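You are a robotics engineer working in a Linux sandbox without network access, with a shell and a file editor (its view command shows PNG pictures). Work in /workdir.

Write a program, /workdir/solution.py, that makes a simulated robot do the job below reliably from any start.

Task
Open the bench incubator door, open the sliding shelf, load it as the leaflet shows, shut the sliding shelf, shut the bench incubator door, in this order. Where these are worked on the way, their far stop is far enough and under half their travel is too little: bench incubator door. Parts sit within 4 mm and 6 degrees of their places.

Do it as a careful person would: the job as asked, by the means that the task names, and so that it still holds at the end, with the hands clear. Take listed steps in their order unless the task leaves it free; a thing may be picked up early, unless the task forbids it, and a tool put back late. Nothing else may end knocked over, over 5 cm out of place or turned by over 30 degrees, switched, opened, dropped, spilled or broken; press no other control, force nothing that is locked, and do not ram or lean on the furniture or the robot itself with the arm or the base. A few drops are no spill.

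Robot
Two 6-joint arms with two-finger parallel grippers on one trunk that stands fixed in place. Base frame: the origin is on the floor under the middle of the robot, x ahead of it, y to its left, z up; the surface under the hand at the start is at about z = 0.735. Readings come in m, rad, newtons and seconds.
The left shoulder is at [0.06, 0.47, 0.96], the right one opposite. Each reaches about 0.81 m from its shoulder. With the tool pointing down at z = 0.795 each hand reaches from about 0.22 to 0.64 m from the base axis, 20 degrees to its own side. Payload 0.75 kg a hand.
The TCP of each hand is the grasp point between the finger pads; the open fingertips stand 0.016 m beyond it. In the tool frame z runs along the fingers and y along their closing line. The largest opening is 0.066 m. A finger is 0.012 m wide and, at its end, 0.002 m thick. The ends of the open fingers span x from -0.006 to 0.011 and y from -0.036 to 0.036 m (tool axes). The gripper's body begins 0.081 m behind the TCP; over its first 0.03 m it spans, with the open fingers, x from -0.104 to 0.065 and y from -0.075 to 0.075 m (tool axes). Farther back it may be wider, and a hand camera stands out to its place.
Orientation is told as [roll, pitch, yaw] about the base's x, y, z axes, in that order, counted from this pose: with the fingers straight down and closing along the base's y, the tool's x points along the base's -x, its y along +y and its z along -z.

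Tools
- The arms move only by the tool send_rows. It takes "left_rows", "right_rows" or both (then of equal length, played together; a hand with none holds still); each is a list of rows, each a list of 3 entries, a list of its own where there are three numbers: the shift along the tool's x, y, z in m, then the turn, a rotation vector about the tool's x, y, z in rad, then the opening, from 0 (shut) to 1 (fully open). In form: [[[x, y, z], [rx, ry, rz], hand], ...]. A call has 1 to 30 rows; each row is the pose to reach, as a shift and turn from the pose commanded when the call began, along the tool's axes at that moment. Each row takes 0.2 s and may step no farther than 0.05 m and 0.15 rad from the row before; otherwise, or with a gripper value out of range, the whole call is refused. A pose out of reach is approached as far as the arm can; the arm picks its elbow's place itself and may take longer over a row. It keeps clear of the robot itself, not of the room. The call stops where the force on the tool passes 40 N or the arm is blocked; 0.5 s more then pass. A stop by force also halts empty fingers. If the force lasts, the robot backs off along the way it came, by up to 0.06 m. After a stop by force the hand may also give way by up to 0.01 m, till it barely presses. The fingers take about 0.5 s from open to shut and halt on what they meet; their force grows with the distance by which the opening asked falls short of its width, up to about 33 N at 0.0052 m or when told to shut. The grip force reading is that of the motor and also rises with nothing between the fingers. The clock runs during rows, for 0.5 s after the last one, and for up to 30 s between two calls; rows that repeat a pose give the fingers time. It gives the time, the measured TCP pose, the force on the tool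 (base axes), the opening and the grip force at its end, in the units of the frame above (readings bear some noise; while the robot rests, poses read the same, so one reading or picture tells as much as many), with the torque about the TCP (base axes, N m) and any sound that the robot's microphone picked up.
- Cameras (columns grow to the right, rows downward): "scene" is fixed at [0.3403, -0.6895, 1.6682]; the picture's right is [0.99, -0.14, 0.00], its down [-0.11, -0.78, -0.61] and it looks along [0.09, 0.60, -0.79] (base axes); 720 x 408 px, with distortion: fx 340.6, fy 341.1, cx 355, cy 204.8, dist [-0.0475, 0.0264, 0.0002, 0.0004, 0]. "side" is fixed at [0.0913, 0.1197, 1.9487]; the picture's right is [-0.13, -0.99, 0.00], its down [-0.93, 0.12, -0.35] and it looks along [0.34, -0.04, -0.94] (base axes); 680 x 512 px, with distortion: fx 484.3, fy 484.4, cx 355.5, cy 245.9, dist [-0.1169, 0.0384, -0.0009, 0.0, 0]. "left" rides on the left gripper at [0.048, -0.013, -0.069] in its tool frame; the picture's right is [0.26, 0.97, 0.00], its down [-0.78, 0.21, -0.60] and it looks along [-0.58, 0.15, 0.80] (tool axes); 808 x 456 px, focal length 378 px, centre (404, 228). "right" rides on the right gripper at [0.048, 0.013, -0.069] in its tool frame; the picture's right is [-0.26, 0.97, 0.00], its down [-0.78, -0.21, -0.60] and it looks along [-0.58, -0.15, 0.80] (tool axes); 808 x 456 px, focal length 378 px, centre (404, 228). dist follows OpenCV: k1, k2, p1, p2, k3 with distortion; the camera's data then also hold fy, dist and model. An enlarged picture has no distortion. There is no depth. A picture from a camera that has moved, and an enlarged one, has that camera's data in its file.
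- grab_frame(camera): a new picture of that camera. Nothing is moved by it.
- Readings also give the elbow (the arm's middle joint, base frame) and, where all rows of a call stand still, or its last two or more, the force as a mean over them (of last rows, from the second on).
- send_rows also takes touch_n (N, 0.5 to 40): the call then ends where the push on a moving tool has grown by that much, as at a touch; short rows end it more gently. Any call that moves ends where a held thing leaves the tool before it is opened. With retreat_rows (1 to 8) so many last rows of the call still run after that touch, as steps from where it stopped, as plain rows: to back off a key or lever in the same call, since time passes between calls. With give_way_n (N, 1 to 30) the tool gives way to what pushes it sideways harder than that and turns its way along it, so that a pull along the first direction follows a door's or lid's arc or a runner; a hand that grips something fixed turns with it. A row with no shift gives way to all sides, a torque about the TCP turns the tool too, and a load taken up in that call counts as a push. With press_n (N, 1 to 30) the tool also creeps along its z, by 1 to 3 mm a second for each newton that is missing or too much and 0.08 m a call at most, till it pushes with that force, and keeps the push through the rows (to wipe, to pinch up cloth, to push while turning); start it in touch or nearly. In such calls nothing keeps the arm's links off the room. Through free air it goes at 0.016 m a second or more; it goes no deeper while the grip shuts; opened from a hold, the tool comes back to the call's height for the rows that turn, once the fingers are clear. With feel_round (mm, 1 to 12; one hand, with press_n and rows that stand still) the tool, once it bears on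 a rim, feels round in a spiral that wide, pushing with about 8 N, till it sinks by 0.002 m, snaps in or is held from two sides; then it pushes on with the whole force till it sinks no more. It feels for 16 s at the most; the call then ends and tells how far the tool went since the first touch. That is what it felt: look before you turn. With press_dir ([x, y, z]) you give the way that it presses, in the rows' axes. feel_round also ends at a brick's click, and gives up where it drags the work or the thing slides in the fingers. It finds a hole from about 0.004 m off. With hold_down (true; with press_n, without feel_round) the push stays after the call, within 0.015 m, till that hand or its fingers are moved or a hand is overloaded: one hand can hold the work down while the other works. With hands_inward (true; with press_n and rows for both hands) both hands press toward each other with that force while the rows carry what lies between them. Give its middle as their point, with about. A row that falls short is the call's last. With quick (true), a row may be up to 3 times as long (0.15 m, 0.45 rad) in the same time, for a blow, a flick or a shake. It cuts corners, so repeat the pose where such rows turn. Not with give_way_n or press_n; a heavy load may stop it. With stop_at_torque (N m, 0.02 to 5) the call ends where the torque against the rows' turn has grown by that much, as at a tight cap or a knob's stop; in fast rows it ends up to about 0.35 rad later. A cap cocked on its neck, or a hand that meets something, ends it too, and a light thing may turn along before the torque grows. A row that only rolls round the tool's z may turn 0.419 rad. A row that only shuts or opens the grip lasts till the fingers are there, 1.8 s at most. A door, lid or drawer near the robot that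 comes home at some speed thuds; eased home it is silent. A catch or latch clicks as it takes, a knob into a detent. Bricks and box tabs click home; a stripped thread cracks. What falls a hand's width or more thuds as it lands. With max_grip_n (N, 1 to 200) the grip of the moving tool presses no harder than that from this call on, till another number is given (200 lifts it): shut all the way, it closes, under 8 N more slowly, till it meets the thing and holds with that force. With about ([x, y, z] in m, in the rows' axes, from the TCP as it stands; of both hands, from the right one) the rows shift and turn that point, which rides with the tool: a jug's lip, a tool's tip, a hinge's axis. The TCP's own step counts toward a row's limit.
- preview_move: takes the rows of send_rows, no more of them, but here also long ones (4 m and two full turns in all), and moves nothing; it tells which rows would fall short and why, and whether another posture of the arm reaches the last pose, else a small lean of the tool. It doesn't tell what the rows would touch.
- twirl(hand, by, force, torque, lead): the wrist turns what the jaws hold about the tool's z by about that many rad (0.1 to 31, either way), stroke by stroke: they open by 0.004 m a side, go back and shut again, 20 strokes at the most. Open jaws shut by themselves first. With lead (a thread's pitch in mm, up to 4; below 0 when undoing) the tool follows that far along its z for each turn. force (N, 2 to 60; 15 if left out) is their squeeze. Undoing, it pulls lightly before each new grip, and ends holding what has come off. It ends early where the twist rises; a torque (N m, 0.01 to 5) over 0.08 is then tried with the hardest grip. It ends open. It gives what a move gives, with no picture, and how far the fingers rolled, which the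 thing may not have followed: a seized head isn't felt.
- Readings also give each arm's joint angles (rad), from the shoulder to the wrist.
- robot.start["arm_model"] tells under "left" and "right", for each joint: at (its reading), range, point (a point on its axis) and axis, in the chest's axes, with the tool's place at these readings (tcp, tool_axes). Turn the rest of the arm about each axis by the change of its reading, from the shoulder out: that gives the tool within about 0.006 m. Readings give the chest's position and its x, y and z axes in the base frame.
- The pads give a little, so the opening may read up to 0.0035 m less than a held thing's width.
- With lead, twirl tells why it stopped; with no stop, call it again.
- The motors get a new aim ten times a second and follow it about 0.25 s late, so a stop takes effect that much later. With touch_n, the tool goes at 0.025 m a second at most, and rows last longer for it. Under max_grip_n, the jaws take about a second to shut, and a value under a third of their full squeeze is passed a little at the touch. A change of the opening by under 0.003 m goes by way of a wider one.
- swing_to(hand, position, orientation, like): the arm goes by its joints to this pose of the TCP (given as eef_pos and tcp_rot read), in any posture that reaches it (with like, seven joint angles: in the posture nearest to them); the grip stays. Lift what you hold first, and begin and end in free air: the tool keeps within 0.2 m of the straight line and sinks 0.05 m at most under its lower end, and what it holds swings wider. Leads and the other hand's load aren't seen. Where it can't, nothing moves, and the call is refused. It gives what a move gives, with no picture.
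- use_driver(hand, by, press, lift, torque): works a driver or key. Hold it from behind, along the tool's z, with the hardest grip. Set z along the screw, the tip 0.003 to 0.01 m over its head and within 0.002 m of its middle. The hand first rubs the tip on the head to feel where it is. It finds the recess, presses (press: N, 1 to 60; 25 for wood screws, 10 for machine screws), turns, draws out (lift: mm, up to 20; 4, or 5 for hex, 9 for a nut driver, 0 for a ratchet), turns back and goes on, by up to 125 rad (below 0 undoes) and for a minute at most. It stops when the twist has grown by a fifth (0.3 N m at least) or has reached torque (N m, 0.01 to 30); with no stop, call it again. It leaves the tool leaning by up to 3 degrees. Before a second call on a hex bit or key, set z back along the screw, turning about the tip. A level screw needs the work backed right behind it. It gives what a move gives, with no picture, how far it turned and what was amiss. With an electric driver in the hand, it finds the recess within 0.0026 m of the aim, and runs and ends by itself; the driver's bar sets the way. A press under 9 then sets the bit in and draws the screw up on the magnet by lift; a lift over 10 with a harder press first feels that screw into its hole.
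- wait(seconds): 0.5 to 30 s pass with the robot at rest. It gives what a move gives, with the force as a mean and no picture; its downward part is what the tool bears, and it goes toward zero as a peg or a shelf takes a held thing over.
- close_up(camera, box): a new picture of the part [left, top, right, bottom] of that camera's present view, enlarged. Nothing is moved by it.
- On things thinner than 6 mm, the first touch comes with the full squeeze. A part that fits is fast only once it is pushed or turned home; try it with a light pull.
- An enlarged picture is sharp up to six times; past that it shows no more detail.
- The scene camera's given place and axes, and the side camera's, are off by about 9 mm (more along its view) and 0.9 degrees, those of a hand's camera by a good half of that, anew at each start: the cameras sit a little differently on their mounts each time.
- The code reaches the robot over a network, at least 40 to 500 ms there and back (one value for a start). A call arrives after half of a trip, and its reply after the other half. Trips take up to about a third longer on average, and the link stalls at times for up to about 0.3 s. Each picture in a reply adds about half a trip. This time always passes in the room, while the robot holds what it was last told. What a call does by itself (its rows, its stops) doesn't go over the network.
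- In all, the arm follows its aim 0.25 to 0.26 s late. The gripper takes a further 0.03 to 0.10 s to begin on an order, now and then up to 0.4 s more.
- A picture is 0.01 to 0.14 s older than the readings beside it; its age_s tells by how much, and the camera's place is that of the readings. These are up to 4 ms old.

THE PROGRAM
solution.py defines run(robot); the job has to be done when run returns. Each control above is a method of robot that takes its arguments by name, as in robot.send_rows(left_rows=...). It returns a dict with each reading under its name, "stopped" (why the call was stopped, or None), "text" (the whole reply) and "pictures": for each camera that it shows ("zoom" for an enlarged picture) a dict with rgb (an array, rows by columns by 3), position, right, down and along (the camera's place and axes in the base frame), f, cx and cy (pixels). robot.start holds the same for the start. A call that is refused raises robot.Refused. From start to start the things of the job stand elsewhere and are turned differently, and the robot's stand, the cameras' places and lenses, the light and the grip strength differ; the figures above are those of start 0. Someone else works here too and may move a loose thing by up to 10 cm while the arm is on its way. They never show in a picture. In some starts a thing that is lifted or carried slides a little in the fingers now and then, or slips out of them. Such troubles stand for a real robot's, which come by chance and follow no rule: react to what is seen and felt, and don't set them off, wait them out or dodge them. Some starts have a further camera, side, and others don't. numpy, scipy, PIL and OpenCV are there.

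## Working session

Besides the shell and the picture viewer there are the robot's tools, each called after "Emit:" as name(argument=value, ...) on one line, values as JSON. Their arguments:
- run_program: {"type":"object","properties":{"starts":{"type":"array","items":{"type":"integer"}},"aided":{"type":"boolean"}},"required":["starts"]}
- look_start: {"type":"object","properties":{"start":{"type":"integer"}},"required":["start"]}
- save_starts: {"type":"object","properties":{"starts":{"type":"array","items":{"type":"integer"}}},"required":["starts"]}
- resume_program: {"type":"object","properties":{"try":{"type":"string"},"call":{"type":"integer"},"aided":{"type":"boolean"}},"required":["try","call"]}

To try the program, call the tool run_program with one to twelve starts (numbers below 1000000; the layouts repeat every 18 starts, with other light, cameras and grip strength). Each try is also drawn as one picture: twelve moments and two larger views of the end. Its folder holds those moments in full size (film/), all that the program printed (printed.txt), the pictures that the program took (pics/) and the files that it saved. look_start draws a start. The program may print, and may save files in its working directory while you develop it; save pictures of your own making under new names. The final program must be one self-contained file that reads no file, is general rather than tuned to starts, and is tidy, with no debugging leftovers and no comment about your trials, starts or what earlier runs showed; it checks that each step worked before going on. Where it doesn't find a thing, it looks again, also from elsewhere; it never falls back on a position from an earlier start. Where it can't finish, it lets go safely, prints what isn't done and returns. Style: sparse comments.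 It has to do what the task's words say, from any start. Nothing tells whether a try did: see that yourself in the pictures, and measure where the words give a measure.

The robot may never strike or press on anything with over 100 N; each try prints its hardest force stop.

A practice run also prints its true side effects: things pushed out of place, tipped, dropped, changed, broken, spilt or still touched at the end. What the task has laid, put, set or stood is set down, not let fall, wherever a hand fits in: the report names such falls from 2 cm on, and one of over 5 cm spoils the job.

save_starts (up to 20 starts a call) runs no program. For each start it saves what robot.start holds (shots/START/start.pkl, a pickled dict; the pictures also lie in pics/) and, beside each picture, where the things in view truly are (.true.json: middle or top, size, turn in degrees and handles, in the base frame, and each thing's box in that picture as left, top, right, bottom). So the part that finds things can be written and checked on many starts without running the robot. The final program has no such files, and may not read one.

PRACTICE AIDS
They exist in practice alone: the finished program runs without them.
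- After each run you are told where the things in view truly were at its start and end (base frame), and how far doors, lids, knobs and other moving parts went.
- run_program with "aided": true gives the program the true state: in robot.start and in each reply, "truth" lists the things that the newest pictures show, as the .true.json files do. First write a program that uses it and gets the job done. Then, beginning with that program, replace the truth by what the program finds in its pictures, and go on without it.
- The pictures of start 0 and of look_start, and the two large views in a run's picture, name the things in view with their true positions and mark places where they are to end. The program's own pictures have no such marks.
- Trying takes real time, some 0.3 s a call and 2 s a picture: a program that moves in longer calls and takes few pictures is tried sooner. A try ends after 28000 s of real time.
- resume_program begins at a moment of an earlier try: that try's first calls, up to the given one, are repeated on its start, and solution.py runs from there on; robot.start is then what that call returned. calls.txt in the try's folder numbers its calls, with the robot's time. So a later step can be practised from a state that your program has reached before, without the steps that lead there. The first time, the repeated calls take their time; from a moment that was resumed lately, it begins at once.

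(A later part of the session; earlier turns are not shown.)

Emit:
run_program(starts=[312,313,314,315,316,317,318,319,320,321,322,323], aided=false)

```text
start 312: the program ran to its end; ended at 1696 s after 861 calls; force stops 0; side effects: none; picture: runs/040_start312/film.png
truly, at the start (base frame, m): bench incubator door middle [0.498, 0.061, 0.871], turned to 0.0 degrees (shut 0.0, open 150.0); sliding shelf middle [0.628, 0.047, 0.824], slid to 0.0 (shut 0.0, open 0.235); orange-capped flask middle [0.327, 0.449, 0.772], turned -93.0 degrees; blue-capped flask middle [0.324, 0.371, 0.772], turned -94.0 degrees; orange-capped flask middle [0.304, 0.294, 0.772], turned -102.0 degrees; blue-capped flask middle [0.446, 0.451, 0.772], turned -93.0 degrees; blue-capped flask middle [0.452, 0.369, 0.772], turned -86.0 degrees; orange-capped flask middle [0.48, 0.296, 0.772], turned -95.0 degrees; dish carrier middle [0.463, 0.064, 0.752], turned -71.0 degrees; small culture dish middle [0.368, -0.074, 0.741], turned -3.0 degrees; small culture dish middle [0.541, -0.282, 0.741], turned 65.0 degrees; small culture dish middle [0.593, -0.17, 0.741], turned -50.0 degrees; small culture dish middle [0.298, -0.4, 0.741], turned -136.0 degrees; wick pan middle [0.459, -0.166, 0.747], turned -171.0 degrees; temperature logger middle [0.363, -0.307, 0.745], turned -48.0 degrees
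truly, at the end (base frame, m): bench incubator door middle [0.498, 0.061, 0.871], turned to 0.0 degrees (shut 0.0, open 150.0); sliding shelf middle [0.628, 0.047, 0.824], slid to -0.0 (shut 0.0, open 0.235); orange-capped flask middle [0.596, 0.039, 0.888], turned -90.0 degrees; blue-capped flask middle [0.596, -0.048, 0.862], turned -90.0 degrees; orange-capped flask middle [0.596, 0.038, 0.836], turned -90.0 degrees; blue-capped flask middle [0.596, -0.049, 0.836], turned -90.0 degrees; blue-capped flask middle [0.596, -0.048, 0.888], turned -90.0 degrees; orange-capped flask middle [0.597, 0.038, 0.862], turned -90.0 degrees; dish carrier middle [0.609, 0.14, 0.84], turned -90.0 degrees; small culture dish middle [0.649, 0.162, 0.835], turned 132.0 degrees; small culture dish middle [0.65, 0.118, 0.835], turned 65.0 degrees; small culture dish middle [0.568, 0.162, 0.835], turned -169.0 degrees; small culture dish middle [0.567, 0.119, 0.835], turned -16.0 degrees; wick pan middle [0.691, -0.001, 0.835], turned 90.0 degrees; temperature logger middle [0.701, 0.14, 0.833], turned 90.0 degrees; light switch rocker middle [0.45, 0.695, 1.193], turned to 7.0 degrees (shut -7.0, open 7.0)
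truly, parts that move: bench incubator door turns from 0 (shut) to 150 (open) degrees: 0 at the start, 0 to 79.8 on the way, 0 at the end; sliding shelf slides from 0 (shut) to 235 (open) mm: 0 at the start, 0 to 198.1 on the way, -0 at the end; light switch rocker turns from -7 (shut) to 7 (open) degrees: 7 at the start, 7 to 7 on the way, 7 at the end

start 313: the program ran to its end; ended at 2282 s after 1041 calls; force stops 1, the hardest at 40 N; side effects: none; picture: runs/040_start313/film.png
truly, at the start (base frame, m): bench incubator door middle [0.498, 0.061, 0.871], turned to 0.0 degrees (shut 0.0, open 150.0); sliding shelf middle [0.628, 0.047, 0.824], slid to 0.0 (shut 0.0, open 0.235); orange-capped flask middle [0.349, 0.449, 0.772], turned -90.0 degrees; blue-capped flask middle [0.324, 0.364, 0.772], turned -88.0 degrees; orange-capped flask middle [0.331, 0.29, 0.772], turned -86.0 degrees; blue-capped flask middle [0.461, 0.465, 0.772], turned 173.0 degrees; blue-capped flask middle [0.455, 0.355, 0.772], turned -89.0 degrees; orange-capped flask middle [0.451, 0.285, 0.772], turned -90.0 degrees; dish carrier middle [0.284, -0.169, 0.752], turned -160.0 degrees; small culture dish middle [0.433, -0.466, 0.741], turned 166.0 degrees; small culture dish middle [0.26, -0.382, 0.741], turned 90.0 degrees; small culture dish middle [0.368, -0.356, 0.741], turned -48.0 degrees; small culture dish middle [0.48, -0.142, 0.741], turned 168.0 degrees; wick pan middle [0.453, -0.247, 0.747], turned 170.0 degrees; temperature logger middle [0.41, -0.103, 0.745], turned 150.0 degrees
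truly, at the end (base frame, m): bench incubator door middle [0.498, 0.061, 0.871], turned to -0.0 degrees (shut 0.0, open 150.0); sliding shelf middle [0.628, 0.047, 0.824], slid to -0.0 (shut 0.0, open 0.235); orange-capped flask middle [0.597, 0.039, 0.888], turned -91.0 degrees; blue-capped flask middle [0.597, -0.048, 0.862], turned -91.0 degrees; orange-capped flask middle [0.597, 0.037, 0.836], turned -90.0 degrees; blue-capped flask middle [0.597, -0.048, 0.888], turned -90.0 degrees; blue-capped flask middle [0.597, -0.048, 0.836], turned -91.0 degrees; orange-capped flask middle [0.597, 0.038, 0.862], turned -90.0 degrees; dish carrier middle [0.611, 0.14, 0.84], turned -90.0 degrees; small culture dish middle [0.57, 0.162, 0.835], turned -154.0 degrees; small culture dish middle [0.569, 0.118, 0.835], turned -63.0 degrees; wick pan middle [0.692, -0.001, 0.835], turned -90.0 degrees; temperature logger middle [0.703, 0.139, 0.833], turned 90.0 degrees; light switch rocker middle [0.45, 0.695, 1.193], turned to 7.0 degrees (shut -7.0, open 7.0)
truly, parts that move: bench incubator door turns from 0 (shut) to 150 (open) degrees: 0 at the start, 0 to 79.5 on the way, -0 at the end; sliding shelf slides from 0 (shut) to 235 (open) mm: 0 at the start, 0 to 193.6 on the way, -0 at the end; light switch rocker turns from -7 (shut) to 7 (open) degrees: 7 at the start, 7 to 7 on the way, 7 at the end

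start 314: the program ran to its end; ended at 1719 s after 834 calls; force stops 0; side effects: none; picture: runs/040_start314/film.png
truly, at the start (base frame, m): bench incubator door middle [0.498, 0.011, 0.871], turned to 0.0 degrees (shut 0.0, open 150.0); sliding shelf middle [0.628, -0.003, 0.824], slid to 0.0 (shut 0.0, open 0.235); orange-capped flask middle [0.323, 0.405, 0.772], turned -87.0 degrees; blue-capped flask middle [0.325, 0.307, 0.772], turned -92.0 degrees; orange-capped flask middle [0.323, 0.235, 0.772], turned -88.0 degrees; blue-capped flask middle [0.437, 0.395, 0.772], turned -92.0 degrees; blue-capped flask middle [0.44, 0.315, 0.772], turned -79.0 degrees; orange-capped flask middle [0.446, 0.225, 0.772], turned -94.0 degrees; dish carrier middle [0.289, -0.263, 0.752], turned -77.0 degrees; small culture dish middle [0.384, 0.036, 0.741], turned -61.0 degrees; small culture dish middle [0.277, -0.493, 0.741], turned -117.0 degrees; small culture dish middle [0.315, -0.049, 0.741], turned 170.0 degrees; small culture dish middle [0.314, -0.125, 0.741], turned 1.0 degrees; wick pan middle [0.481, -0.319, 0.747], turned -162.0 degrees; temperature logger middle [0.47, -0.22, 0.745], turned 161.0 degrees
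truly, at the end (base frame, m): bench incubator door middle [0.498, 0.011, 0.871], turned to -0.0 degrees (shut 0.0, open 150.0); sliding shelf middle [0.628, -0.003, 0.824], slid to -0.0 (shut 0.0, open 0.235); orange-capped flask middle [0.596, -0.013, 0.888], turned -90.0 degrees; blue-capped flask middle [0.596, -0.097, 0.862], turned -91.0 degrees; orange-capped flask middle [0.597, -0.013, 0.836], turned -90.0 degrees; blue-capped flask middle [0.597, -0.099, 0.836], turned -90.0 degrees; blue-capped flask middle [0.597, -0.098, 0.888], turned -90.0 degrees; orange-capped flask middle [0.597, -0.013, 0.862], turned -90.0 degrees; dish carrier middle [0.611, 0.088, 0.84], turned 90.0 degrees; small culture dish middle [0.651, 0.11, 0.835], turned 42.0 degrees; small culture dish middle [0.569, 0.109, 0.835], turned 168.0 degrees; small culture dish middle [0.571, 0.066, 0.835], turned -115.0 degrees; small culture dish middle [0.652, 0.066, 0.835], turned 152.0 degrees; wick pan middle [0.691, -0.051, 0.835], turned -90.0 degrees; temperature logger middle [0.702, 0.089, 0.833], turned -90.0 degrees; light switch rocker middle [0.45, 0.645, 1.193], turned to 7.0 degrees (shut -7.0, open 7.0)
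truly, parts that move: bench incubator door turns from 0 (shut) to 150 (open) degrees: 0 at the start, 0 to 79.6 on the way, -0 at the end; sliding shelf slides from 0 (shut) to 235 (open) mm: 0 at the start, 0 to 196.1 on the way, -0 at the end; light switch rocker turns from -7 (shut) to 7 (open) degrees: 7 at the start, 7 to 7 on the way, 7 at the end

start 315: the program ran to its end; ended at 2198 s after 1028 calls; force stops 0; side effects: none; picture: runs/040_start315/film.png
truly, at the start (base frame, m): bench incubator door middle [0.498, 0.061, 0.871], turned to 0.0 degrees (shut 0.0, open 150.0); sliding shelf middle [0.628, 0.047, 0.824], slid to 0.0 (shut 0.0, open 0.235); orange-capped flask middle [0.324, 0.454, 0.772], turned -87.0 degrees; blue-capped flask middle [0.336, 0.383, 0.772], turned -95.0 degrees; orange-capped flask middle [0.337, 0.291, 0.772], turned -93.0 degrees; blue-capped flask middle [0.452, 0.455, 0.772], turned -92.0 degrees; blue-capped flask middle [0.455, 0.352, 0.772], turned -91.0 degrees; orange-capped flask middle [0.451, 0.285, 0.772], turned -90.0 degrees; dish carrier middle [0.387, 0.08, 0.752], turned -91.0 degrees; small culture dish middle [0.242, -0.075, 0.741], turned -37.0 degrees; small culture dish middle [0.513, -0.341, 0.741], turned 112.0 degrees; small culture dish middle [0.384, -0.193, 0.741], turned -79.0 degrees; small culture dish middle [0.287, -0.238, 0.741], turned 175.0 degrees; wick pan middle [0.527, -0.193, 0.747], turned 28.0 degrees; temperature logger middle [0.25, -0.373, 0.745], turned 97.0 degrees
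truly, at the end (base frame, m): bench incubator door middle [0.498, 0.061, 0.871], turned to -0.0 degrees (shut 0.0, open 150.0); sliding shelf middle [0.628, 0.047, 0.824], slid to -0.0 (shut 0.0, open 0.235); orange-capped flask middle [0.596, 0.037, 0.888], turned -90.0 degrees; blue-capped flask middle [0.597, -0.049, 0.862], turned -90.0 degrees; orange-capped flask middle [0.597, 0.037, 0.836], turned -90.0 degrees; blue-capped flask middle [0.596, -0.048, 0.836], turned -91.0 degrees; blue-capped flask middle [0.597, -0.048, 0.888], turned -90.0 degrees; orange-capped flask middle [0.597, 0.037, 0.862], turned -90.0 degrees; dish carrier middle [0.611, 0.14, 0.84], turned 90.0 degrees; small culture dish middle [0.651, 0.161, 0.835], turned 158.0 degrees; small culture dish middle [0.57, 0.117, 0.835], turned -174.0 degrees; small culture dish middle [0.652, 0.119, 0.835], turned 36.0 degrees; small culture dish middle [0.57, 0.162, 0.835], turned 69.0 degrees; wick pan middle [0.691, -0.001, 0.835], turned -90.0 degrees; temperature logger middle [0.703, 0.14, 0.833], turned -90.0 degrees
truly, parts that move: bench incubator door turns from 0 (shut) to 150 (open) degrees: 0 at the start, 0 to 79.8 on the way, -0 at the end; sliding shelf slides from 0 (shut) to 235 (open) mm: 0 at the start, 0 to 198.1 on the way, -0 at the end

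start 316: the program ran to its end; ended at 1808 s after 872 calls; force stops 0; side effects: none; picture: runs/040_start316/film.png
truly, at the start (base frame, m): bench incubator door middle [0.498, 0.061, 0.871], turned to 0.0 degrees (shut 0.0, open 150.0); sliding shelf middle [0.628, 0.047, 0.824], slid to 0.0 (shut 0.0, open 0.235); orange-capped flask middle [0.324, 0.454, 0.772], turned -87.0 degrees; blue-capped flask middle [0.332, 0.371, 0.772], turned -75.0 degrees; orange-capped flask middle [0.324, 0.285, 0.772], turned -88.0 degrees; blue-capped flask middle [0.449, 0.442, 0.772], turned -91.0 degrees; blue-capped flask middle [0.455, 0.353, 0.772], turned -89.0 degrees; orange-capped flask middle [0.451, 0.285, 0.772], turned -90.0 degrees; dish carrier middle [0.337, 0.088, 0.752], turned -172.0 degrees; small culture dish middle [0.293, -0.036, 0.741], turned -20.0 degrees; small culture dish middle [0.605, -0.411, 0.741], turned 14.0 degrees; small culture dish middle [0.393, -0.037, 0.741], turned -65.0 degrees; small culture dish middle [0.378, -0.304, 0.741], turned -33.0 degrees; wick pan middle [0.387, -0.205, 0.747], turned 19.0 degrees; temperature logger middle [0.523, -0.172, 0.745], turned 84.0 degrees; leaflet middle [0.64, 0.458, 0.868], turned -86.0 degrees
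truly, at the end (base frame, m): bench incubator door middle [0.498, 0.061, 0.871], turned to -0.0 degrees (shut 0.0, open 150.0); sliding shelf middle [0.628, 0.047, 0.824], slid to -0.0 (shut 0.0, open 0.235); orange-capped flask middle [0.596, 0.039, 0.888], turned -91.0 degrees; blue-capped flask middle [0.596, -0.047, 0.888], turned -90.0 degrees; orange-capped flask middle [0.597, 0.038, 0.836], turned -90.0 degrees; blue-capped flask middle [0.596, -0.048, 0.836], turned -90.0 degrees; blue-capped flask middle [0.596, -0.048, 0.862], turned -90.0 degrees; dish carrier middle [0.609, 0.14, 0.84], turned 90.0 degrees; small culture dish middle [0.65, 0.119, 0.835], turned 100.0 degrees; small culture dish middle [0.568, 0.162, 0.835], turned 88.0 degrees; small culture dish middle [0.65, 0.162, 0.835], turned 11.0 degrees; small culture dish middle [0.567, 0.119, 0.835], turned -92.0 degrees; wick pan middle [0.693, -0.001, 0.835], turned 90.0 degrees; temperature logger middle [0.702, 0.14, 0.833], turned -90.0 degrees; light switch rocker middle [0.45, 0.695, 1.193], turned to 7.0 degrees (shut -7.0, open 7.0); leaflet middle [0.64, 0.458, 0.868], turned -86.0 degrees
truly, parts that move: bench incubator door turns from 0 (shut) to 150 (open) degrees: 0 at the start, 0 to 79.6 on the way, -0 at the end; sliding shelf slides from 0 (shut) to 235 (open) mm: 0 at the start, 0 to 195.7 on the way, -0 at the end; light switch rocker turns from -7 (shut) to 7 (open) degrees: 7 at the start, 7 to 7 on the way, 7 at the end

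start 317: the program ran to its end; ended at 2052 s after 980 calls; force stops 0; side effects: none; picture: runs/040_start317/film.png
truly, at the start (base frame, m): bench incubator door middle [0.498, 0.061, 0.871], turned to 0.0 degrees (shut 0.0, open 150.0); sliding shelf middle [0.628, 0.047, 0.824], slid to 0.0 (shut 0.0, open 0.235); orange-capped flask middle [0.324, 0.454, 0.772], turned -87.0 degrees; blue-capped flask middle [0.314, 0.362, 0.772], turned -97.0 degrees; orange-capped flask middle [0.324, 0.285, 0.772], turned -88.0 degrees; blue-capped flask middle [0.452, 0.455, 0.772], turned -92.0 degrees; blue-capped flask middle [0.462, 0.376, 0.772], turned 67.0 degrees; orange-capped flask middle [0.451, 0.285, 0.772], turned -90.0 degrees; dish carrier middle [0.287, -0.181, 0.752], turned 135.0 degrees; small culture dish middle [0.533, -0.273, 0.741], turned -4.0 degrees; small culture dish middle [0.278, 0.062, 0.741], turned -166.0 degrees; small culture dish middle [0.372, -0.403, 0.741], turned 108.0 degrees; small culture dish middle [0.438, -0.323, 0.741], turned -14.0 degrees; wick pan middle [0.461, -0.153, 0.747], turned 100.0 degrees; temperature logger middle [0.477, -0.47, 0.745], turned 108.0 degrees
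truly, at the end (base frame, m): bench incubator door middle [0.498, 0.061, 0.871], turned to -0.0 degrees (shut 0.0, open 150.0); sliding shelf middle [0.628, 0.047, 0.824], slid to -0.0 (shut 0.0, open 0.235); orange-capped flask middle [0.597, 0.038, 0.888], turned -90.0 degrees; blue-capped flask middle [0.596, -0.049, 0.888], turned -90.0 degrees; orange-capped flask middle [0.596, 0.038, 0.862], turned -90.0 degrees; blue-capped flask middle [0.597, -0.049, 0.836], turned -90.0 degrees; blue-capped flask middle [0.597, -0.049, 0.862], turned -90.0 degrees; orange-capped flask middle [0.596, 0.038, 0.836], turned -90.0 degrees; dish carrier middle [0.61, 0.138, 0.84], turned 90.0 degrees; small culture dish middle [0.569, 0.116, 0.835], turned 10.0 degrees; small culture dish middle [0.651, 0.159, 0.835], turned -78.0 degrees; small culture dish middle [0.568, 0.159, 0.835], turned 64.0 degrees; small culture dish middle [0.65, 0.116, 0.835], turned 165.0 degrees; wick pan middle [0.691, -0.001, 0.835], turned -90.0 degrees; temperature logger middle [0.702, 0.139, 0.833], turned -90.0 degrees; light switch rocker middle [0.45, 0.695, 1.193], turned to 7.0 degrees (shut -7.0, open 7.0)
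truly, parts that move: bench incubator door turns from 0 (shut) to 150 (open) degrees: 0 at the start, 0 to 79.7 on the way, -0 at the end; sliding shelf slides from 0 (shut) to 235 (open) mm: 0 at the start, 0 to 197.8 on the way, -0 at the end; light switch rocker turns from -7 (shut) to 7 (open) degrees: 7 at the start, 7 to 7 on the way, 7 at the end

start 318: the program ran to its end; ended at 1972 s after 943 calls; force stops 0; side effects: none; picture: runs/040_start318/film.png
truly, at the start (base frame, m): bench incubator door middle [0.498, 0.011, 0.871], turned to 0.0 degrees (shut 0.0, open 150.0); sliding shelf middle [0.628, -0.003, 0.824], slid to 0.0 (shut 0.0, open 0.235); orange-capped flask middle [0.324, 0.404, 0.772], turned -87.0 degrees; blue-capped flask middle [0.332, 0.31, 0.772], turned -84.0 degrees; orange-capped flask middle [0.324, 0.235, 0.772], turned -88.0 degrees; blue-capped flask middle [0.46, 0.401, 0.772], turned -94.0 degrees; blue-capped flask middle [0.449, 0.321, 0.772], turned -89.0 degrees; orange-capped flask middle [0.451, 0.235, 0.772], turned -90.0 degrees; dish carrier middle [0.405, -0.1, 0.752], turned 96.0 degrees; small culture dish middle [0.313, -0.29, 0.741], turned -148.0 degrees; small culture dish middle [0.263, -0.178, 0.741], turned -15.0 degrees; small culture dish middle [0.546, -0.296, 0.741], turned 9.0 degrees; small culture dish middle [0.524, -0.496, 0.741], turned 55.0 degrees; wick pan middle [0.443, -0.304, 0.747], turned 89.0 degrees; temperature logger middle [0.344, -0.465, 0.745], turned 2.0 degrees
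truly, at the end (base frame, m): bench incubator door middle [0.498, 0.011, 0.871], turned to -0.0 degrees (shut 0.0, open 150.0); sliding shelf middle [0.628, -0.003, 0.824], slid to -0.0 (shut 0.0, open 0.235); orange-capped flask middle [0.596, -0.012, 0.888], turned -91.0 degrees; blue-capped flask middle [0.596, -0.099, 0.888], turned -90.0 degrees; orange-capped flask middle [0.597, -0.012, 0.862], turned -90.0 degrees; blue-capped flask middle [0.597, -0.099, 0.836], turned -89.0 degrees; blue-capped flask middle [0.597, -0.098, 0.862], turned -88.0 degrees; orange-capped flask middle [0.597, -0.013, 0.836], turned -90.0 degrees; dish carrier middle [0.61, 0.09, 0.84], turned 90.0 degrees; small culture dish middle [0.651, 0.068, 0.835], turned 77.0 degrees; small culture dish middle [0.652, 0.111, 0.835], turned 90.0 degrees; small culture dish middle [0.569, 0.069, 0.835], turned 128.0 degrees; small culture dish middle [0.57, 0.111, 0.835], turned -5.0 degrees; wick pan middle [0.693, -0.051, 0.835], turned -90.0 degrees; temperature logger middle [0.703, 0.089, 0.833], turned -90.0 degrees; light switch rocker middle [0.45, 0.645, 1.193], turned to 7.0 degrees (shut -7.0, open 7.0)
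truly, parts that move: bench incubator door turns from 0 (shut) to 150 (open) degrees: 0 at the start, 0 to 79.7 on the way, -0 at the end; sliding shelf slides from 0 (shut) to 235 (open) mm: 0 at the start, 0 to 197.1 on the way, -0 at the end; light switch rocker turns from -7 (shut) to 7 (open) degrees: 7 at the start, 7 to 7 on the way, 7 at the end

start 319: the program ran to its end; ended at 1959 s after 862 calls; force stops 0; side effects: none; picture: runs/040_start319/film.png
truly, at the start (base frame, m): bench incubator door middle [0.498, 0.061, 0.871], turned to 0.0 degrees (shut 0.0, open 150.0); sliding shelf middle [0.628, 0.047, 0.824], slid to 0.0 (shut 0.0, open 0.235); orange-capped flask middle [0.32, 0.452, 0.772], turned -86.0 degrees; blue-capped flask middle [0.322, 0.369, 0.772], turned -95.0 degrees; orange-capped flask middle [0.32, 0.279, 0.772], turned 116.0 degrees; blue-capped flask middle [0.441, 0.446, 0.772], turned -94.0 degrees; blue-capped flask middle [0.443, 0.371, 0.772], turned -84.0 degrees; orange-capped flask middle [0.451, 0.285, 0.772], turned -90.0 degrees; dish carrier middle [0.349, 0.145, 0.752], turned -174.0 degrees; small culture dish middle [0.433, -0.029, 0.741], turned 11.0 degrees; small culture dish middle [0.29, -0.37, 0.741], turned -44.0 degrees; small culture dish middle [0.434, -0.229, 0.741], turned 31.0 degrees; small culture dish middle [0.466, 0.044, 0.741], turned 8.0 degrees; wick pan middle [0.595, -0.354, 0.747], turned -71.0 degrees; temperature logger middle [0.511, -0.157, 0.745], turned -151.0 degrees; leaflet middle [0.697, 0.457, 0.868], turned -83.0 degrees
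truly, at the end (base frame, m): bench incubator door middle [0.498, 0.061, 0.871], turned to 0.0 degrees (shut 0.0, open 150.0); sliding shelf middle [0.628, 0.047, 0.824], slid to -0.0 (shut 0.0, open 0.235); orange-capped flask middle [0.597, 0.038, 0.888], turned -90.0 degrees; blue-capped flask middle [0.597, -0.049, 0.862], turned -90.0 degrees; orange-capped flask middle [0.597, 0.037, 0.862], turned -90.0 degrees; blue-capped flask middle [0.597, -0.048, 0.836], turned -90.0 degrees; blue-capped flask middle [0.596, -0.048, 0.888], turned -90.0 degrees; orange-capped flask middle [0.596, 0.039, 0.836], turned -90.0 degrees; dish carrier middle [0.611, 0.14, 0.84], turned 90.0 degrees; small culture dish middle [0.652, 0.118, 0.835], turned 85.0 degrees; small culture dish middle [0.57, 0.162, 0.835], turned -163.0 degrees; small culture dish middle [0.57, 0.119, 0.835], turned -3.0 degrees; small culture dish middle [0.653, 0.162, 0.835], turned 23.0 degrees; wick pan middle [0.692, -0.001, 0.835], turned -90.0 degrees; light switch rocker middle [0.45, 0.695, 1.193], turned to 7.0 degrees (shut -7.0, open 7.0)
truly, parts that move: bench incubator door turns from 0 (shut) to 150 (open) degrees: 0 at the start, 0 to 79.6 on the way, 0 at the end; sliding shelf slides from 0 (shut) to 235 (open) mm: 0 at the start, 0 to 195.2 on the way, -0 at the end; light switch rocker turns from -7 (shut) to 7 (open) degrees: 7 at the start, 7 to 7 on the way, 7 at the end

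start 320: the program ran to its end; ended at 1826 s after 919 calls; force stops 0; side effects: none; picture: runs/040_start320/film.png
truly, at the start (base frame, m): bench incubator door middle [0.498, 0.011, 0.871], turned to 0.0 degrees (shut 0.0, open 150.0); sliding shelf middle [0.628, -0.003, 0.824], slid to 0.0 (shut 0.0, open 0.235); orange-capped flask middle [0.337, 0.395, 0.772], turned -89.0 degrees; blue-capped flask middle [0.342, 0.319, 0.772], turned -97.0 degrees; orange-capped flask middle [0.34, 0.243, 0.772], turned -93.0 degrees; blue-capped flask middle [0.452, 0.405, 0.772], turned -92.0 degrees; blue-capped flask middle [0.486, 0.317, 0.772], turned 99.0 degrees; orange-capped flask middle [0.451, 0.235, 0.772], turned -90.0 degrees; dish carrier middle [0.324, -0.188, 0.752], turned -137.0 degrees; small culture dish middle [0.623, -0.252, 0.741], turned 62.0 degrees; small culture dish middle [0.34, -0.339, 0.741], turned -34.0 degrees; small culture dish middle [0.271, -0.481, 0.741], turned -34.0 degrees; small culture dish middle [0.478, -0.244, 0.741], turned -107.0 degrees; wick pan middle [0.323, 0.064, 0.747], turned 164.0 degrees; temperature logger middle [0.457, -0.166, 0.745], turned -82.0 degrees
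truly, at the end (base frame, m): bench incubator door middle [0.498, 0.011, 0.871], turned to -0.0 degrees (shut 0.0, open 150.0); sliding shelf middle [0.628, -0.003, 0.824], slid to -0.0 (shut 0.0, open 0.235); orange-capped flask middle [0.597, -0.012, 0.888], turned -90.0 degrees; blue-capped flask middle [0.597, -0.099, 0.862], turned -90.0 degrees; orange-capped flask middle [0.597, -0.013, 0.836], turned -90.0 degrees; blue-capped flask middle [0.597, -0.099, 0.836], turned -89.0 degrees; blue-capped flask middle [0.597, -0.098, 0.888], turned -90.0 degrees; orange-capped flask middle [0.597, -0.013, 0.862], turned -90.0 degrees; dish carrier middle [0.611, 0.088, 0.84], turned -90.0 degrees; small culture dish middle [0.652, 0.066, 0.835], turned 2.0 degrees; small culture dish middle [0.57, 0.067, 0.835], turned 26.0 degrees; small culture dish middle [0.571, 0.11, 0.835], turned 114.0 degrees; small culture dish middle [0.653, 0.11, 0.835], turned 148.0 degrees; wick pan middle [0.691, -0.051, 0.835], turned 90.0 degrees; temperature logger middle [0.702, 0.09, 0.833], turned -90.0 degrees; light switch rocker middle [0.45, 0.645, 1.193], turned to 7.0 degrees (shut -7.0, open 7.0)
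truly, parts that move: bench incubator door turns from 0 (shut) to 150 (open) degrees: 0 at the start, 0 to 79.8 on the way, -0 at the end; sliding shelf slides from 0 (shut) to 235 (open) mm: 0 at the start, 0 to 199.2 on the way, -0 at the end; light switch rocker turns from -7 (shut) to 7 (open) degrees: 7 at the start, 7 to 7 on the way, 7 at the end

start 321: the program ran to its end; ended at 1856 s after 911 calls; force stops 1, the hardest at 40 N; side effects: none; picture: runs/040_start321/film.png
truly, at the start (base frame, m): bench incubator door middle [0.498, 0.011, 0.871], turned to 0.0 degrees (shut 0.0, open 150.0); sliding shelf middle [0.628, -0.003, 0.824], slid to 0.0 (shut 0.0, open 0.235); orange-capped flask middle [0.331, 0.411, 0.772], turned 106.0 degrees; blue-capped flask middle [0.324, 0.321, 0.772], turned -94.0 degrees; orange-capped flask middle [0.324, 0.235, 0.772], turned -88.0 degrees; blue-capped flask middle [0.448, 0.399, 0.772], turned -93.0 degrees; blue-capped flask middle [0.445, 0.316, 0.772], turned -78.0 degrees; orange-capped flask middle [0.459, 0.238, 0.772], turned -88.0 degrees; dish carrier middle [0.325, -0.242, 0.752], turned -79.0 degrees; small culture dish middle [0.49, -0.418, 0.741], turned -63.0 degrees; small culture dish middle [0.369, -0.371, 0.741], turned -126.0 degrees; small culture dish middle [0.42, -0.518, 0.741], turned 0.0 degrees; small culture dish middle [0.44, -0.142, 0.741], turned 171.0 degrees; wick pan middle [0.486, -0.274, 0.747], turned 75.0 degrees; temperature logger middle [0.321, -0.03, 0.745], turned -64.0 degrees
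truly, at the end (base frame, m): bench incubator door middle [0.498, 0.011, 0.871], turned to 0.0 degrees (shut 0.0, open 150.0); sliding shelf middle [0.628, -0.003, 0.824], slid to -0.0 (shut 0.0, open 0.235); orange-capped flask middle [0.597, -0.011, 0.862], turned -90.0 degrees; blue-capped flask middle [0.597, -0.098, 0.862], turned -91.0 degrees; orange-capped flask middle [0.597, -0.011, 0.888], turned -90.0 degrees; blue-capped flask middle [0.597, -0.098, 0.836], turned -90.0 degrees; blue-capped flask middle [0.596, -0.098, 0.888], turned -90.0 degrees; orange-capped flask middle [0.597, -0.011, 0.836], turned -90.0 degrees; dish carrier middle [0.609, 0.09, 0.84], turned 90.0 degrees; small culture dish middle [0.569, 0.112, 0.835], turned 177.0 degrees; small culture dish middle [0.65, 0.111, 0.835], turned -156.0 degrees; small culture dish middle [0.567, 0.069, 0.835], turned 164.0 degrees; small culture dish middle [0.65, 0.068, 0.835], turned 170.0 degrees; wick pan middle [0.691, -0.051, 0.835], turned -90.0 degrees; temperature logger middle [0.702, 0.09, 0.833], turned 90.0 degrees; light switch rocker middle [0.45, 0.645, 1.193], turned to 7.0 degrees (shut -7.0, open 7.0)
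truly, parts that move: bench incubator door turns from 0 (shut) to 150 (open) degrees: 0 at the start, 0 to 79.9 on the way, 0 at the end; sliding shelf slides from 0 (shut) to 235 (open) mm: 0 at the start, 0 to 199.6 on the way, -0 at the end; light switch rocker turns from -7 (shut) to 7 (open) degrees: 7 at the start, 7 to 7 on the way, 7 at the end

start 322: the program ran to its end; ended at 1694 s after 824 calls; force stops 0; side effects: none; picture: runs/040_start322/film.png
truly, at the start (base frame, m): bench incubator door middle [0.498, 0.011, 0.871], turned to 0.0 degrees (shut 0.0, open 150.0); sliding shelf middle [0.628, -0.003, 0.824], slid to 0.0 (shut 0.0, open 0.235); orange-capped flask middle [0.324, 0.404, 0.772], turned -87.0 degrees; blue-capped flask middle [0.332, 0.318, 0.772], turned -106.0 degrees; orange-capped flask middle [0.339, 0.233, 0.772], turned -96.0 degrees; blue-capped flask middle [0.442, 0.405, 0.772], turned -91.0 degrees; blue-capped flask middle [0.452, 0.325, 0.772], turned -84.0 degrees; orange-capped flask middle [0.453, 0.245, 0.772], turned -94.0 degrees; dish carrier middle [0.349, -0.07, 0.752], turned -177.0 degrees; small culture dish middle [0.575, -0.325, 0.741], turned -36.0 degrees; small culture dish middle [0.579, -0.227, 0.741], turned -50.0 degrees; small culture dish middle [0.455, -0.338, 0.741], turned 146.0 degrees; small culture dish middle [0.309, -0.5, 0.741], turned 104.0 degrees; wick pan middle [0.418, 0.095, 0.747], turned -160.0 degrees; temperature logger middle [0.485, -0.062, 0.745], turned -102.0 degrees
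truly, at the end (base frame, m): bench incubator door middle [0.498, 0.011, 0.871], turned to 0.0 degrees (shut 0.0, open 150.0); sliding shelf middle [0.628, -0.003, 0.824], slid to -0.0 (shut 0.0, open 0.235); orange-capped flask middle [0.597, -0.011, 0.888], turned -90.0 degrees; blue-capped flask middle [0.597, -0.099, 0.862], turned -90.0 degrees; orange-capped flask middle [0.597, -0.013, 0.836], turned -90.0 degrees; blue-capped flask middle [0.597, -0.098, 0.836], turned -90.0 degrees; blue-capped flask middle [0.597, -0.098, 0.888], turned -90.0 degrees; orange-capped flask middle [0.597, -0.012, 0.862], turned -90.0 degrees; dish carrier middle [0.611, 0.089, 0.84], turned 90.0 degrees; small culture dish middle [0.652, 0.067, 0.835], turned -112.0 degrees; small culture dish middle [0.653, 0.111, 0.835], turned -97.0 degrees; small culture dish middle [0.57, 0.068, 0.835], turned -170.0 degrees; small culture dish middle [0.571, 0.111, 0.835], turned 14.0 degrees; wick pan middle [0.692, -0.051, 0.835], turned -90.0 degrees; temperature logger middle [0.703, 0.09, 0.833], turned -90.0 degrees
truly, parts that move: bench incubator door turns from 0 (shut) to 150 (open) degrees: 0 at the start, 0 to 79.8 on the way, 0 at the end; sliding shelf slides from 0 (shut) to 235 (open) mm: 0 at the start, 0 to 198.4 on the way, -0 at the end

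start 323: the program ran to its end; ended at 2067 s after 910 calls; force stops 0; side effects: none; picture: runs/040_start323/film.png
truly, at the start (base frame, m): bench incubator door middle [0.498, 0.061, 0.871], turned to 0.0 degrees (shut 0.0, open 150.0); sliding shelf middle [0.628, 0.047, 0.824], slid to 0.0 (shut 0.0, open 0.235); orange-capped flask middle [0.338, 0.448, 0.772], turned -90.0 degrees; blue-capped flask middle [0.31, 0.366, 0.772], turned 94.0 degrees; orange-capped flask middle [0.324, 0.285, 0.772], turned -88.0 degrees; blue-capped flask middle [0.452, 0.455, 0.772], turned -92.0 degrees; blue-capped flask middle [0.451, 0.375, 0.772], turned -93.0 degrees; orange-capped flask middle [0.442, 0.304, 0.772], turned -86.0 degrees; dish carrier middle [0.414, -0.124, 0.752], turned -111.0 degrees; small culture dish middle [0.36, 0.1, 0.741], turned 8.0 degrees; small culture dish middle [0.516, -0.258, 0.741], turned -76.0 degrees; small culture dish middle [0.441, -0.247, 0.741], turned -126.0 degrees; small culture dish middle [0.353, 0.014, 0.741], turned -44.0 degrees; wick pan middle [0.468, 0.029, 0.747], turned 124.0 degrees; temperature logger middle [0.394, -0.323, 0.745], turned 8.0 degrees
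truly, at the end (base frame, m): bench incubator door middle [0.498, 0.061, 0.871], turned to -0.0 degrees (shut 0.0, open 150.0); sliding shelf middle [0.628, 0.047, 0.824], slid to -0.0 (shut 0.0, open 0.235); blue-capped flask middle [0.596, -0.049, 0.862], turned -90.0 degrees; orange-capped flask middle [0.596, 0.039, 0.836], turned -90.0 degrees; blue-capped flask middle [0.597, -0.049, 0.836], turned -90.0 degrees; blue-capped flask middle [0.596, -0.048, 0.888], turned -91.0 degrees; orange-capped flask middle [0.597, 0.037, 0.862], turned -90.0 degrees; dish carrier middle [0.61, 0.14, 0.84], turned -90.0 degrees; small culture dish middle [0.569, 0.162, 0.835], turned -31.0 degrees; small culture dish middle [0.569, 0.118, 0.835], turned 143.0 degrees; wick pan middle [0.692, -0.002, 0.835], turned -90.0 degrees; temperature logger middle [0.701, 0.14, 0.833], turned -90.0 degrees; light switch rocker middle [0.45, 0.695, 1.193], turned to 7.0 degrees (shut -7.0, open 7.0)
truly, parts that move: bench incubator door turns from 0 (shut) to 150 (open) degrees: 0 at the start, 0 to 79.5 on the way, -0 at the end; sliding shelf slides from 0 (shut) to 235 (open) mm: 0 at the start, 0 to 194.3 on the way, -0 at the end; light switch rocker turns from -7 (shut) to 7 (open) degrees: 7 at the start, 7 to 7 on the way, 7 at the end
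```

```bash
cd /workdir; for s in $(seq 312 323); do echo -n "$s: "; cat runs/040_start$s/printed.txt | head -3; echo; done; for s in 313 321; do grep -n -i 'stop' runs/040_start$s/calls.txt | cut -c1-300; done; tail -60 runs/040_start323/calls.txt | cut -c1-120; ls runs/040_start323/film; ls runs/040_start323/pics | tail -30
```

```text
312: 
313: 
314: 
315: 
316: 
317: 
318: 
319: 
320: 
321: 
322: 
323: 
851 1933.0 s grab_frame
852 1937.8 s send_rows
853 1938.1 s grab_frame
854 1941.1 s send_rows
855 1941.4 s grab_frame
856 1945.6 s send_rows
857 1945.9 s grab_frame
858 1952.3 s send_rows
859 1955.5 s send_rows
860 1957.9 s send_rows
861 1959.1 s send_rows
862 1960.4 s send_rows
863 1961.6 s send_rows
864 1968.4 s send_rows
865 1969.8 s send_rows
866 1971.0 s send_rows
867 1972.2 s send_rows
868 1973.4 s send_rows
869 1974.6 s send_rows
870 1975.8 s send_rows
871 1977.1 s send_rows
872 1978.3 s send_rows
873 1979.5 s send_rows
874 1980.7 s send_rows
875 1981.7 s send_rows
876 1982.9 s send_rows
877 1985.3 s send_rows
878 1988.0 s send_rows
879 1993.5 s send_rows
880 1998.5 s send_rows
881 2000.7 s send_rows
882 2001.9 s send_rows
883 2006.7 s send_rows
884 2007.7 s send_rows
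885 2008.9 s send_rows
886 2011.0 s send_rows
887 2017.9 s send_rows
888 2019.2 s send_rows
889 2020.4 s send_rows
890 2020.7 s grab_frame
891 2026.1 s send_rows
892 2031.7 s send_rows
893 2033.9 s send_rows
894 2035.1 s send_rows
895 2036.3 s send_rows
896 2037.6 s send_rows
897 2044.4 s send_rows
898 2047.0 s send_rows
899 2048.5 s send_rows
900 2049.8 s send_rows
901 2050.8 s send_rows
902 2052.0 s send_rows
903 2054.1 s send_rows
904 2056.7 s send_rows
905 2058.1 s send_rows
906 2059.3 s send_rows
907 2059.6 s grab_frame
908 2060.8 s send_rows
909 2061.8 s send_rows
910 2066.4 s send_rows
00_0s.png
01_62s.png
02_109s.png
03_206s.png
04_327s.png
05_510s.png
06_703s.png
07_974s.png
08_1204s.png
09_1483s.png
10_1734s.png
11_2067s.png
884_left.json
884_left.png
886_left.json
886_left.png
893_left.json
893_left.png
899_left.json
899_left.png
901_left.json
901_left.png
903_left.json
903_left.png
907_left.json
907_left.png
910_left.json
910_left.png
912_left.json
912_left.png
914_left.json
914_left.png
916_left.json
916_left.png
918_left.json
918_left.png
920_left.json
920_left.png
953_right.json
953_right.png
971_left.json
971_left.png
```

View /workdir/runs/040_start323/film.png

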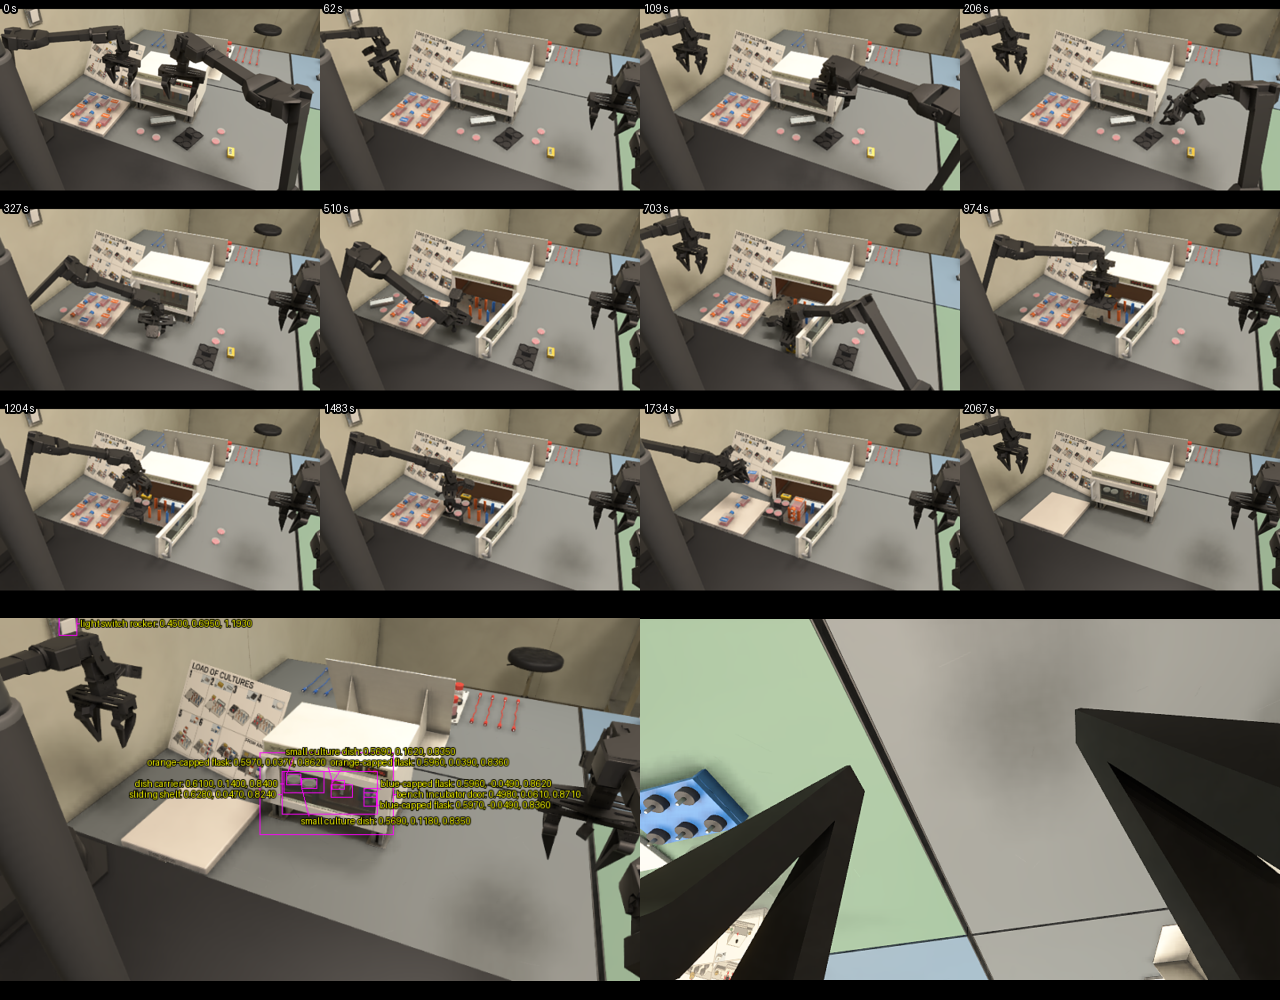

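```bash
cd /workdir; python3 - <<'E'
import glob,os,cv2,numpy as np
rows=[]
for s in (313,316,319,323):
    fs=sorted(glob.glob(f'runs/040_start{s}/pics/*_left.png'),key=lambda f:int(os.path.basename(f).split('_')[0]))
    pick=[fs[-9],fs[-7],fs[-6]]
    row=[]
    for f in pick:
        im=cv2.resize(cv2.imread(f),(640,361),interpolation=cv2.INTER_AREA); cv2.putText(im,f'{s} {os.path.basename(f)}',(5,18),0,.6,(0,255,255),2); row.append(im)
    rows.append(np.hstack(row))
cv2.imwrite('v/chk.png',np.vstack(rows))
E
```

```text
(no output)
```

View /workdir/v/chk.png

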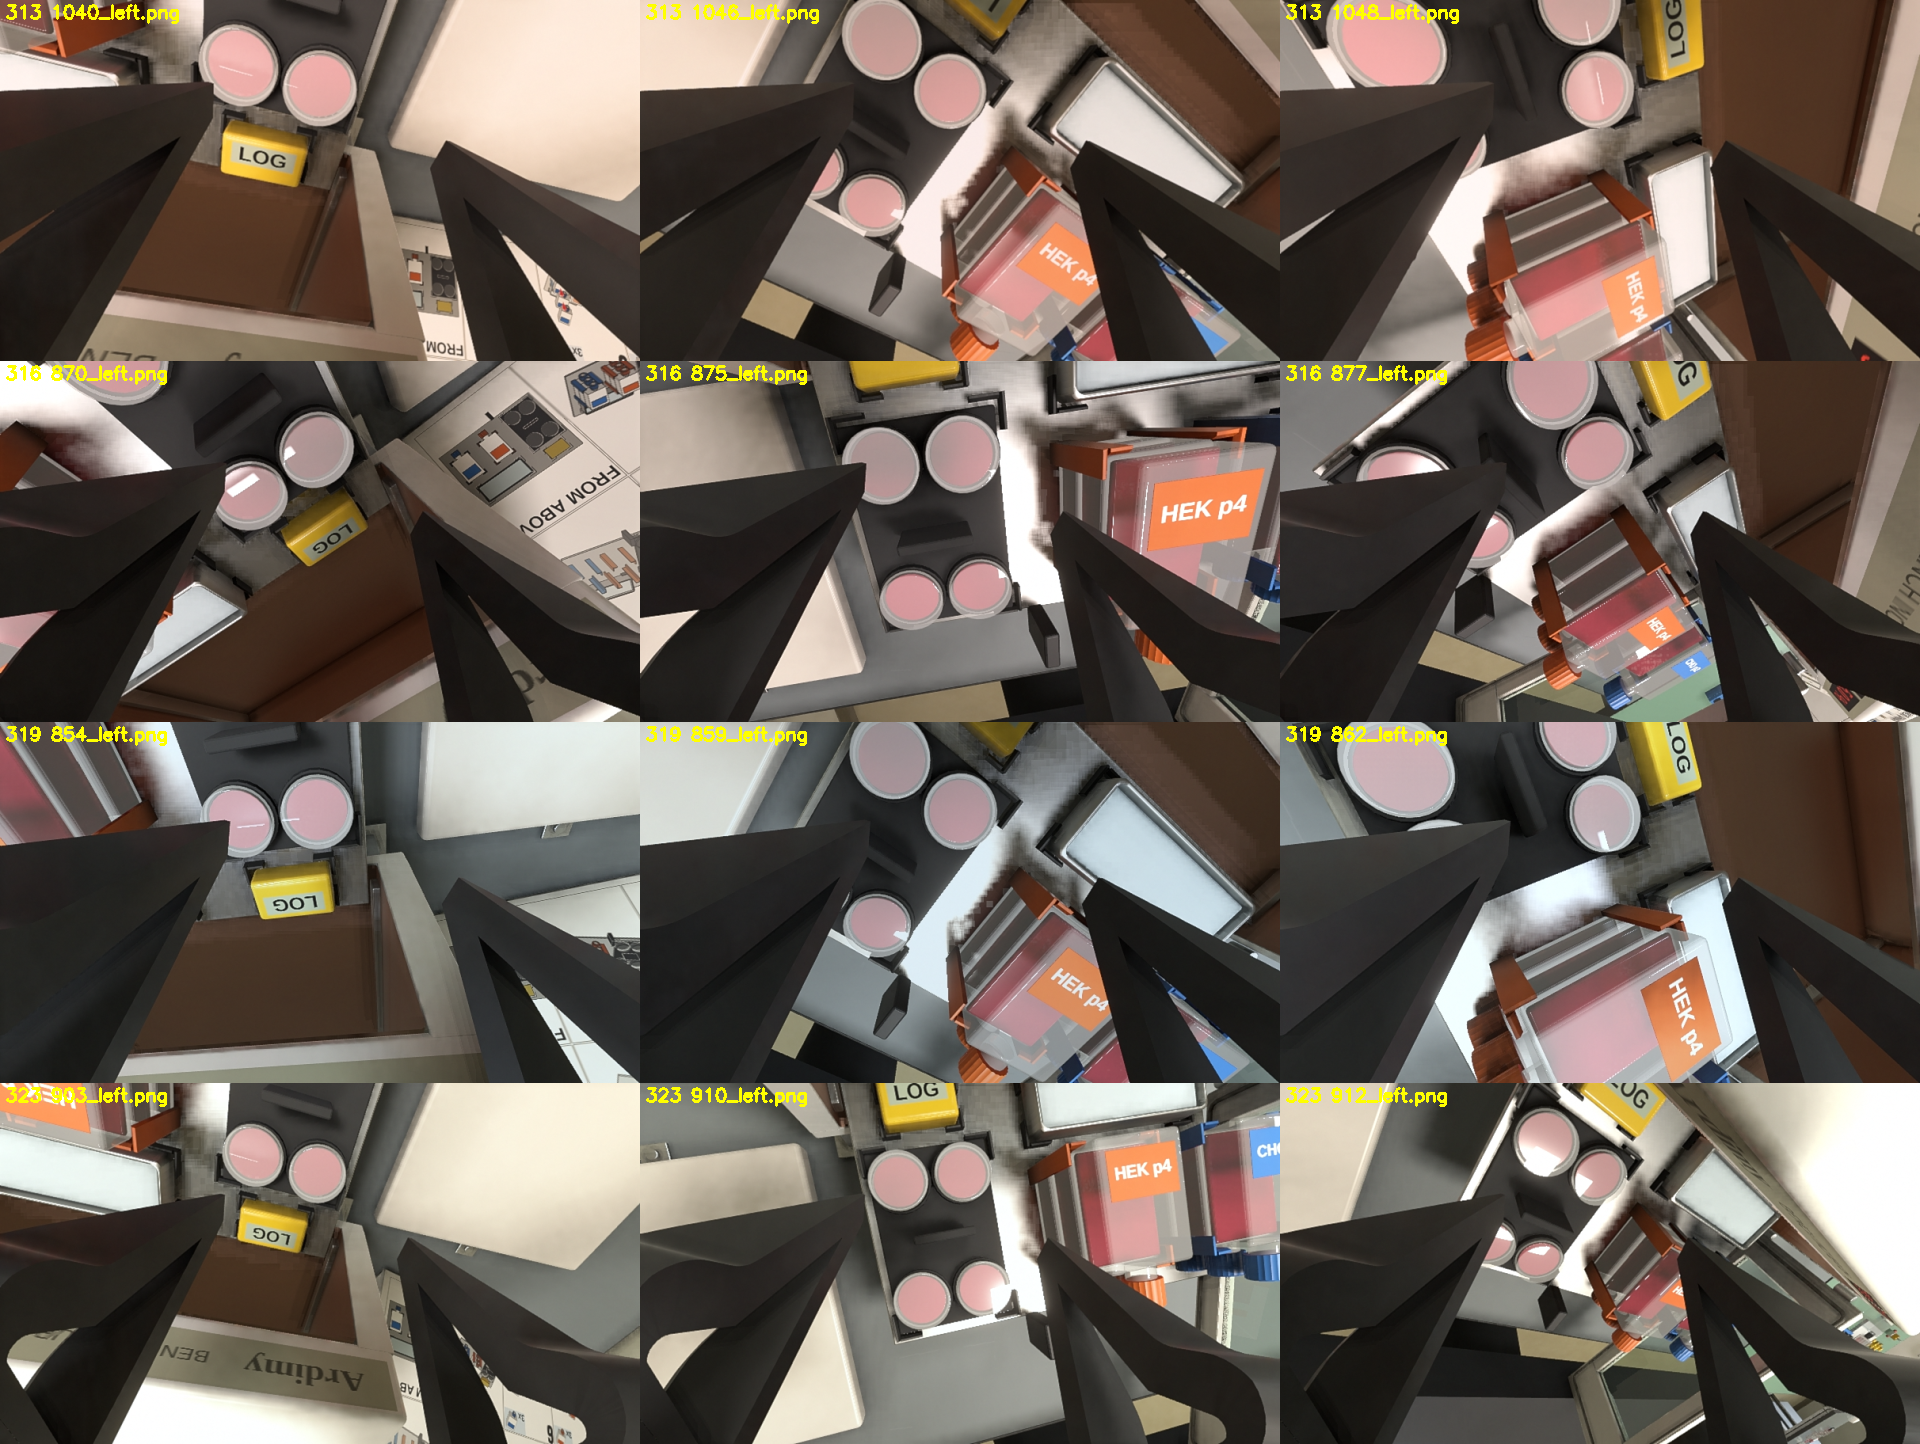

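```bash
cd /workdir; for s in $(seq 312 323); do echo "$s: $(grep swing_to runs/040_start$s/calls.txt | tr '\n' ';')"; done; head -5 runs/040_start313/calls.txt; cat runs/040_start313/pics/1040_left.json | head -30; ls runs/040_start313
```

```text
312: 1 0.8 s swing_to;3 6.1 s swing_to;
313: 1 0.9 s swing_to;3 6.4 s swing_to;89 210.8 s swing_to;185 440.6 s swing_to;854 1885.5 s swing_to;
314: 1 0.8 s swing_to;3 5.4 s swing_to;
315: 1 0.9 s swing_to;3 6.5 s swing_to;447 966.3 s swing_to;855 1836.2 s swing_to;
316: 1 0.9 s swing_to;3 6.7 s swing_to;
317: 1 0.9 s swing_to;3 6.0 s swing_to;
318: 1 0.8 s swing_to;3 5.8 s swing_to;
319: 1 0.9 s swing_to;3 6.9 s swing_to;
320: 1 0.8 s swing_to;3 5.6 s swing_to;
321: 1 0.8 s swing_to;3 5.7 s swing_to;233 488.7 s swing_to;846 1739.6 s swing_to;
322: 1 0.8 s swing_to;3 6.0 s swing_to;
323: 1 0.9 s swing_to;3 6.5 s swing_to;
1 0.9 s swing_to
2 5.6 s send_rows
3 6.4 s swing_to
4 9.5 s send_rows
5 9.7 s grab_frame
{"position": [0.3986, 0.1469, 1.0039], "right": [-0.2976, 0.9546, -0.0147], "down": [0.7624, 0.2469, 0.5983], "along": [0.5747, 0.1668, -0.8012], "f": 377.8, "cx": 404.0, "cy": 228.0, "age_s": 0.096}calls.txt
film
film.png
pics
printed.txt
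solution.py
```

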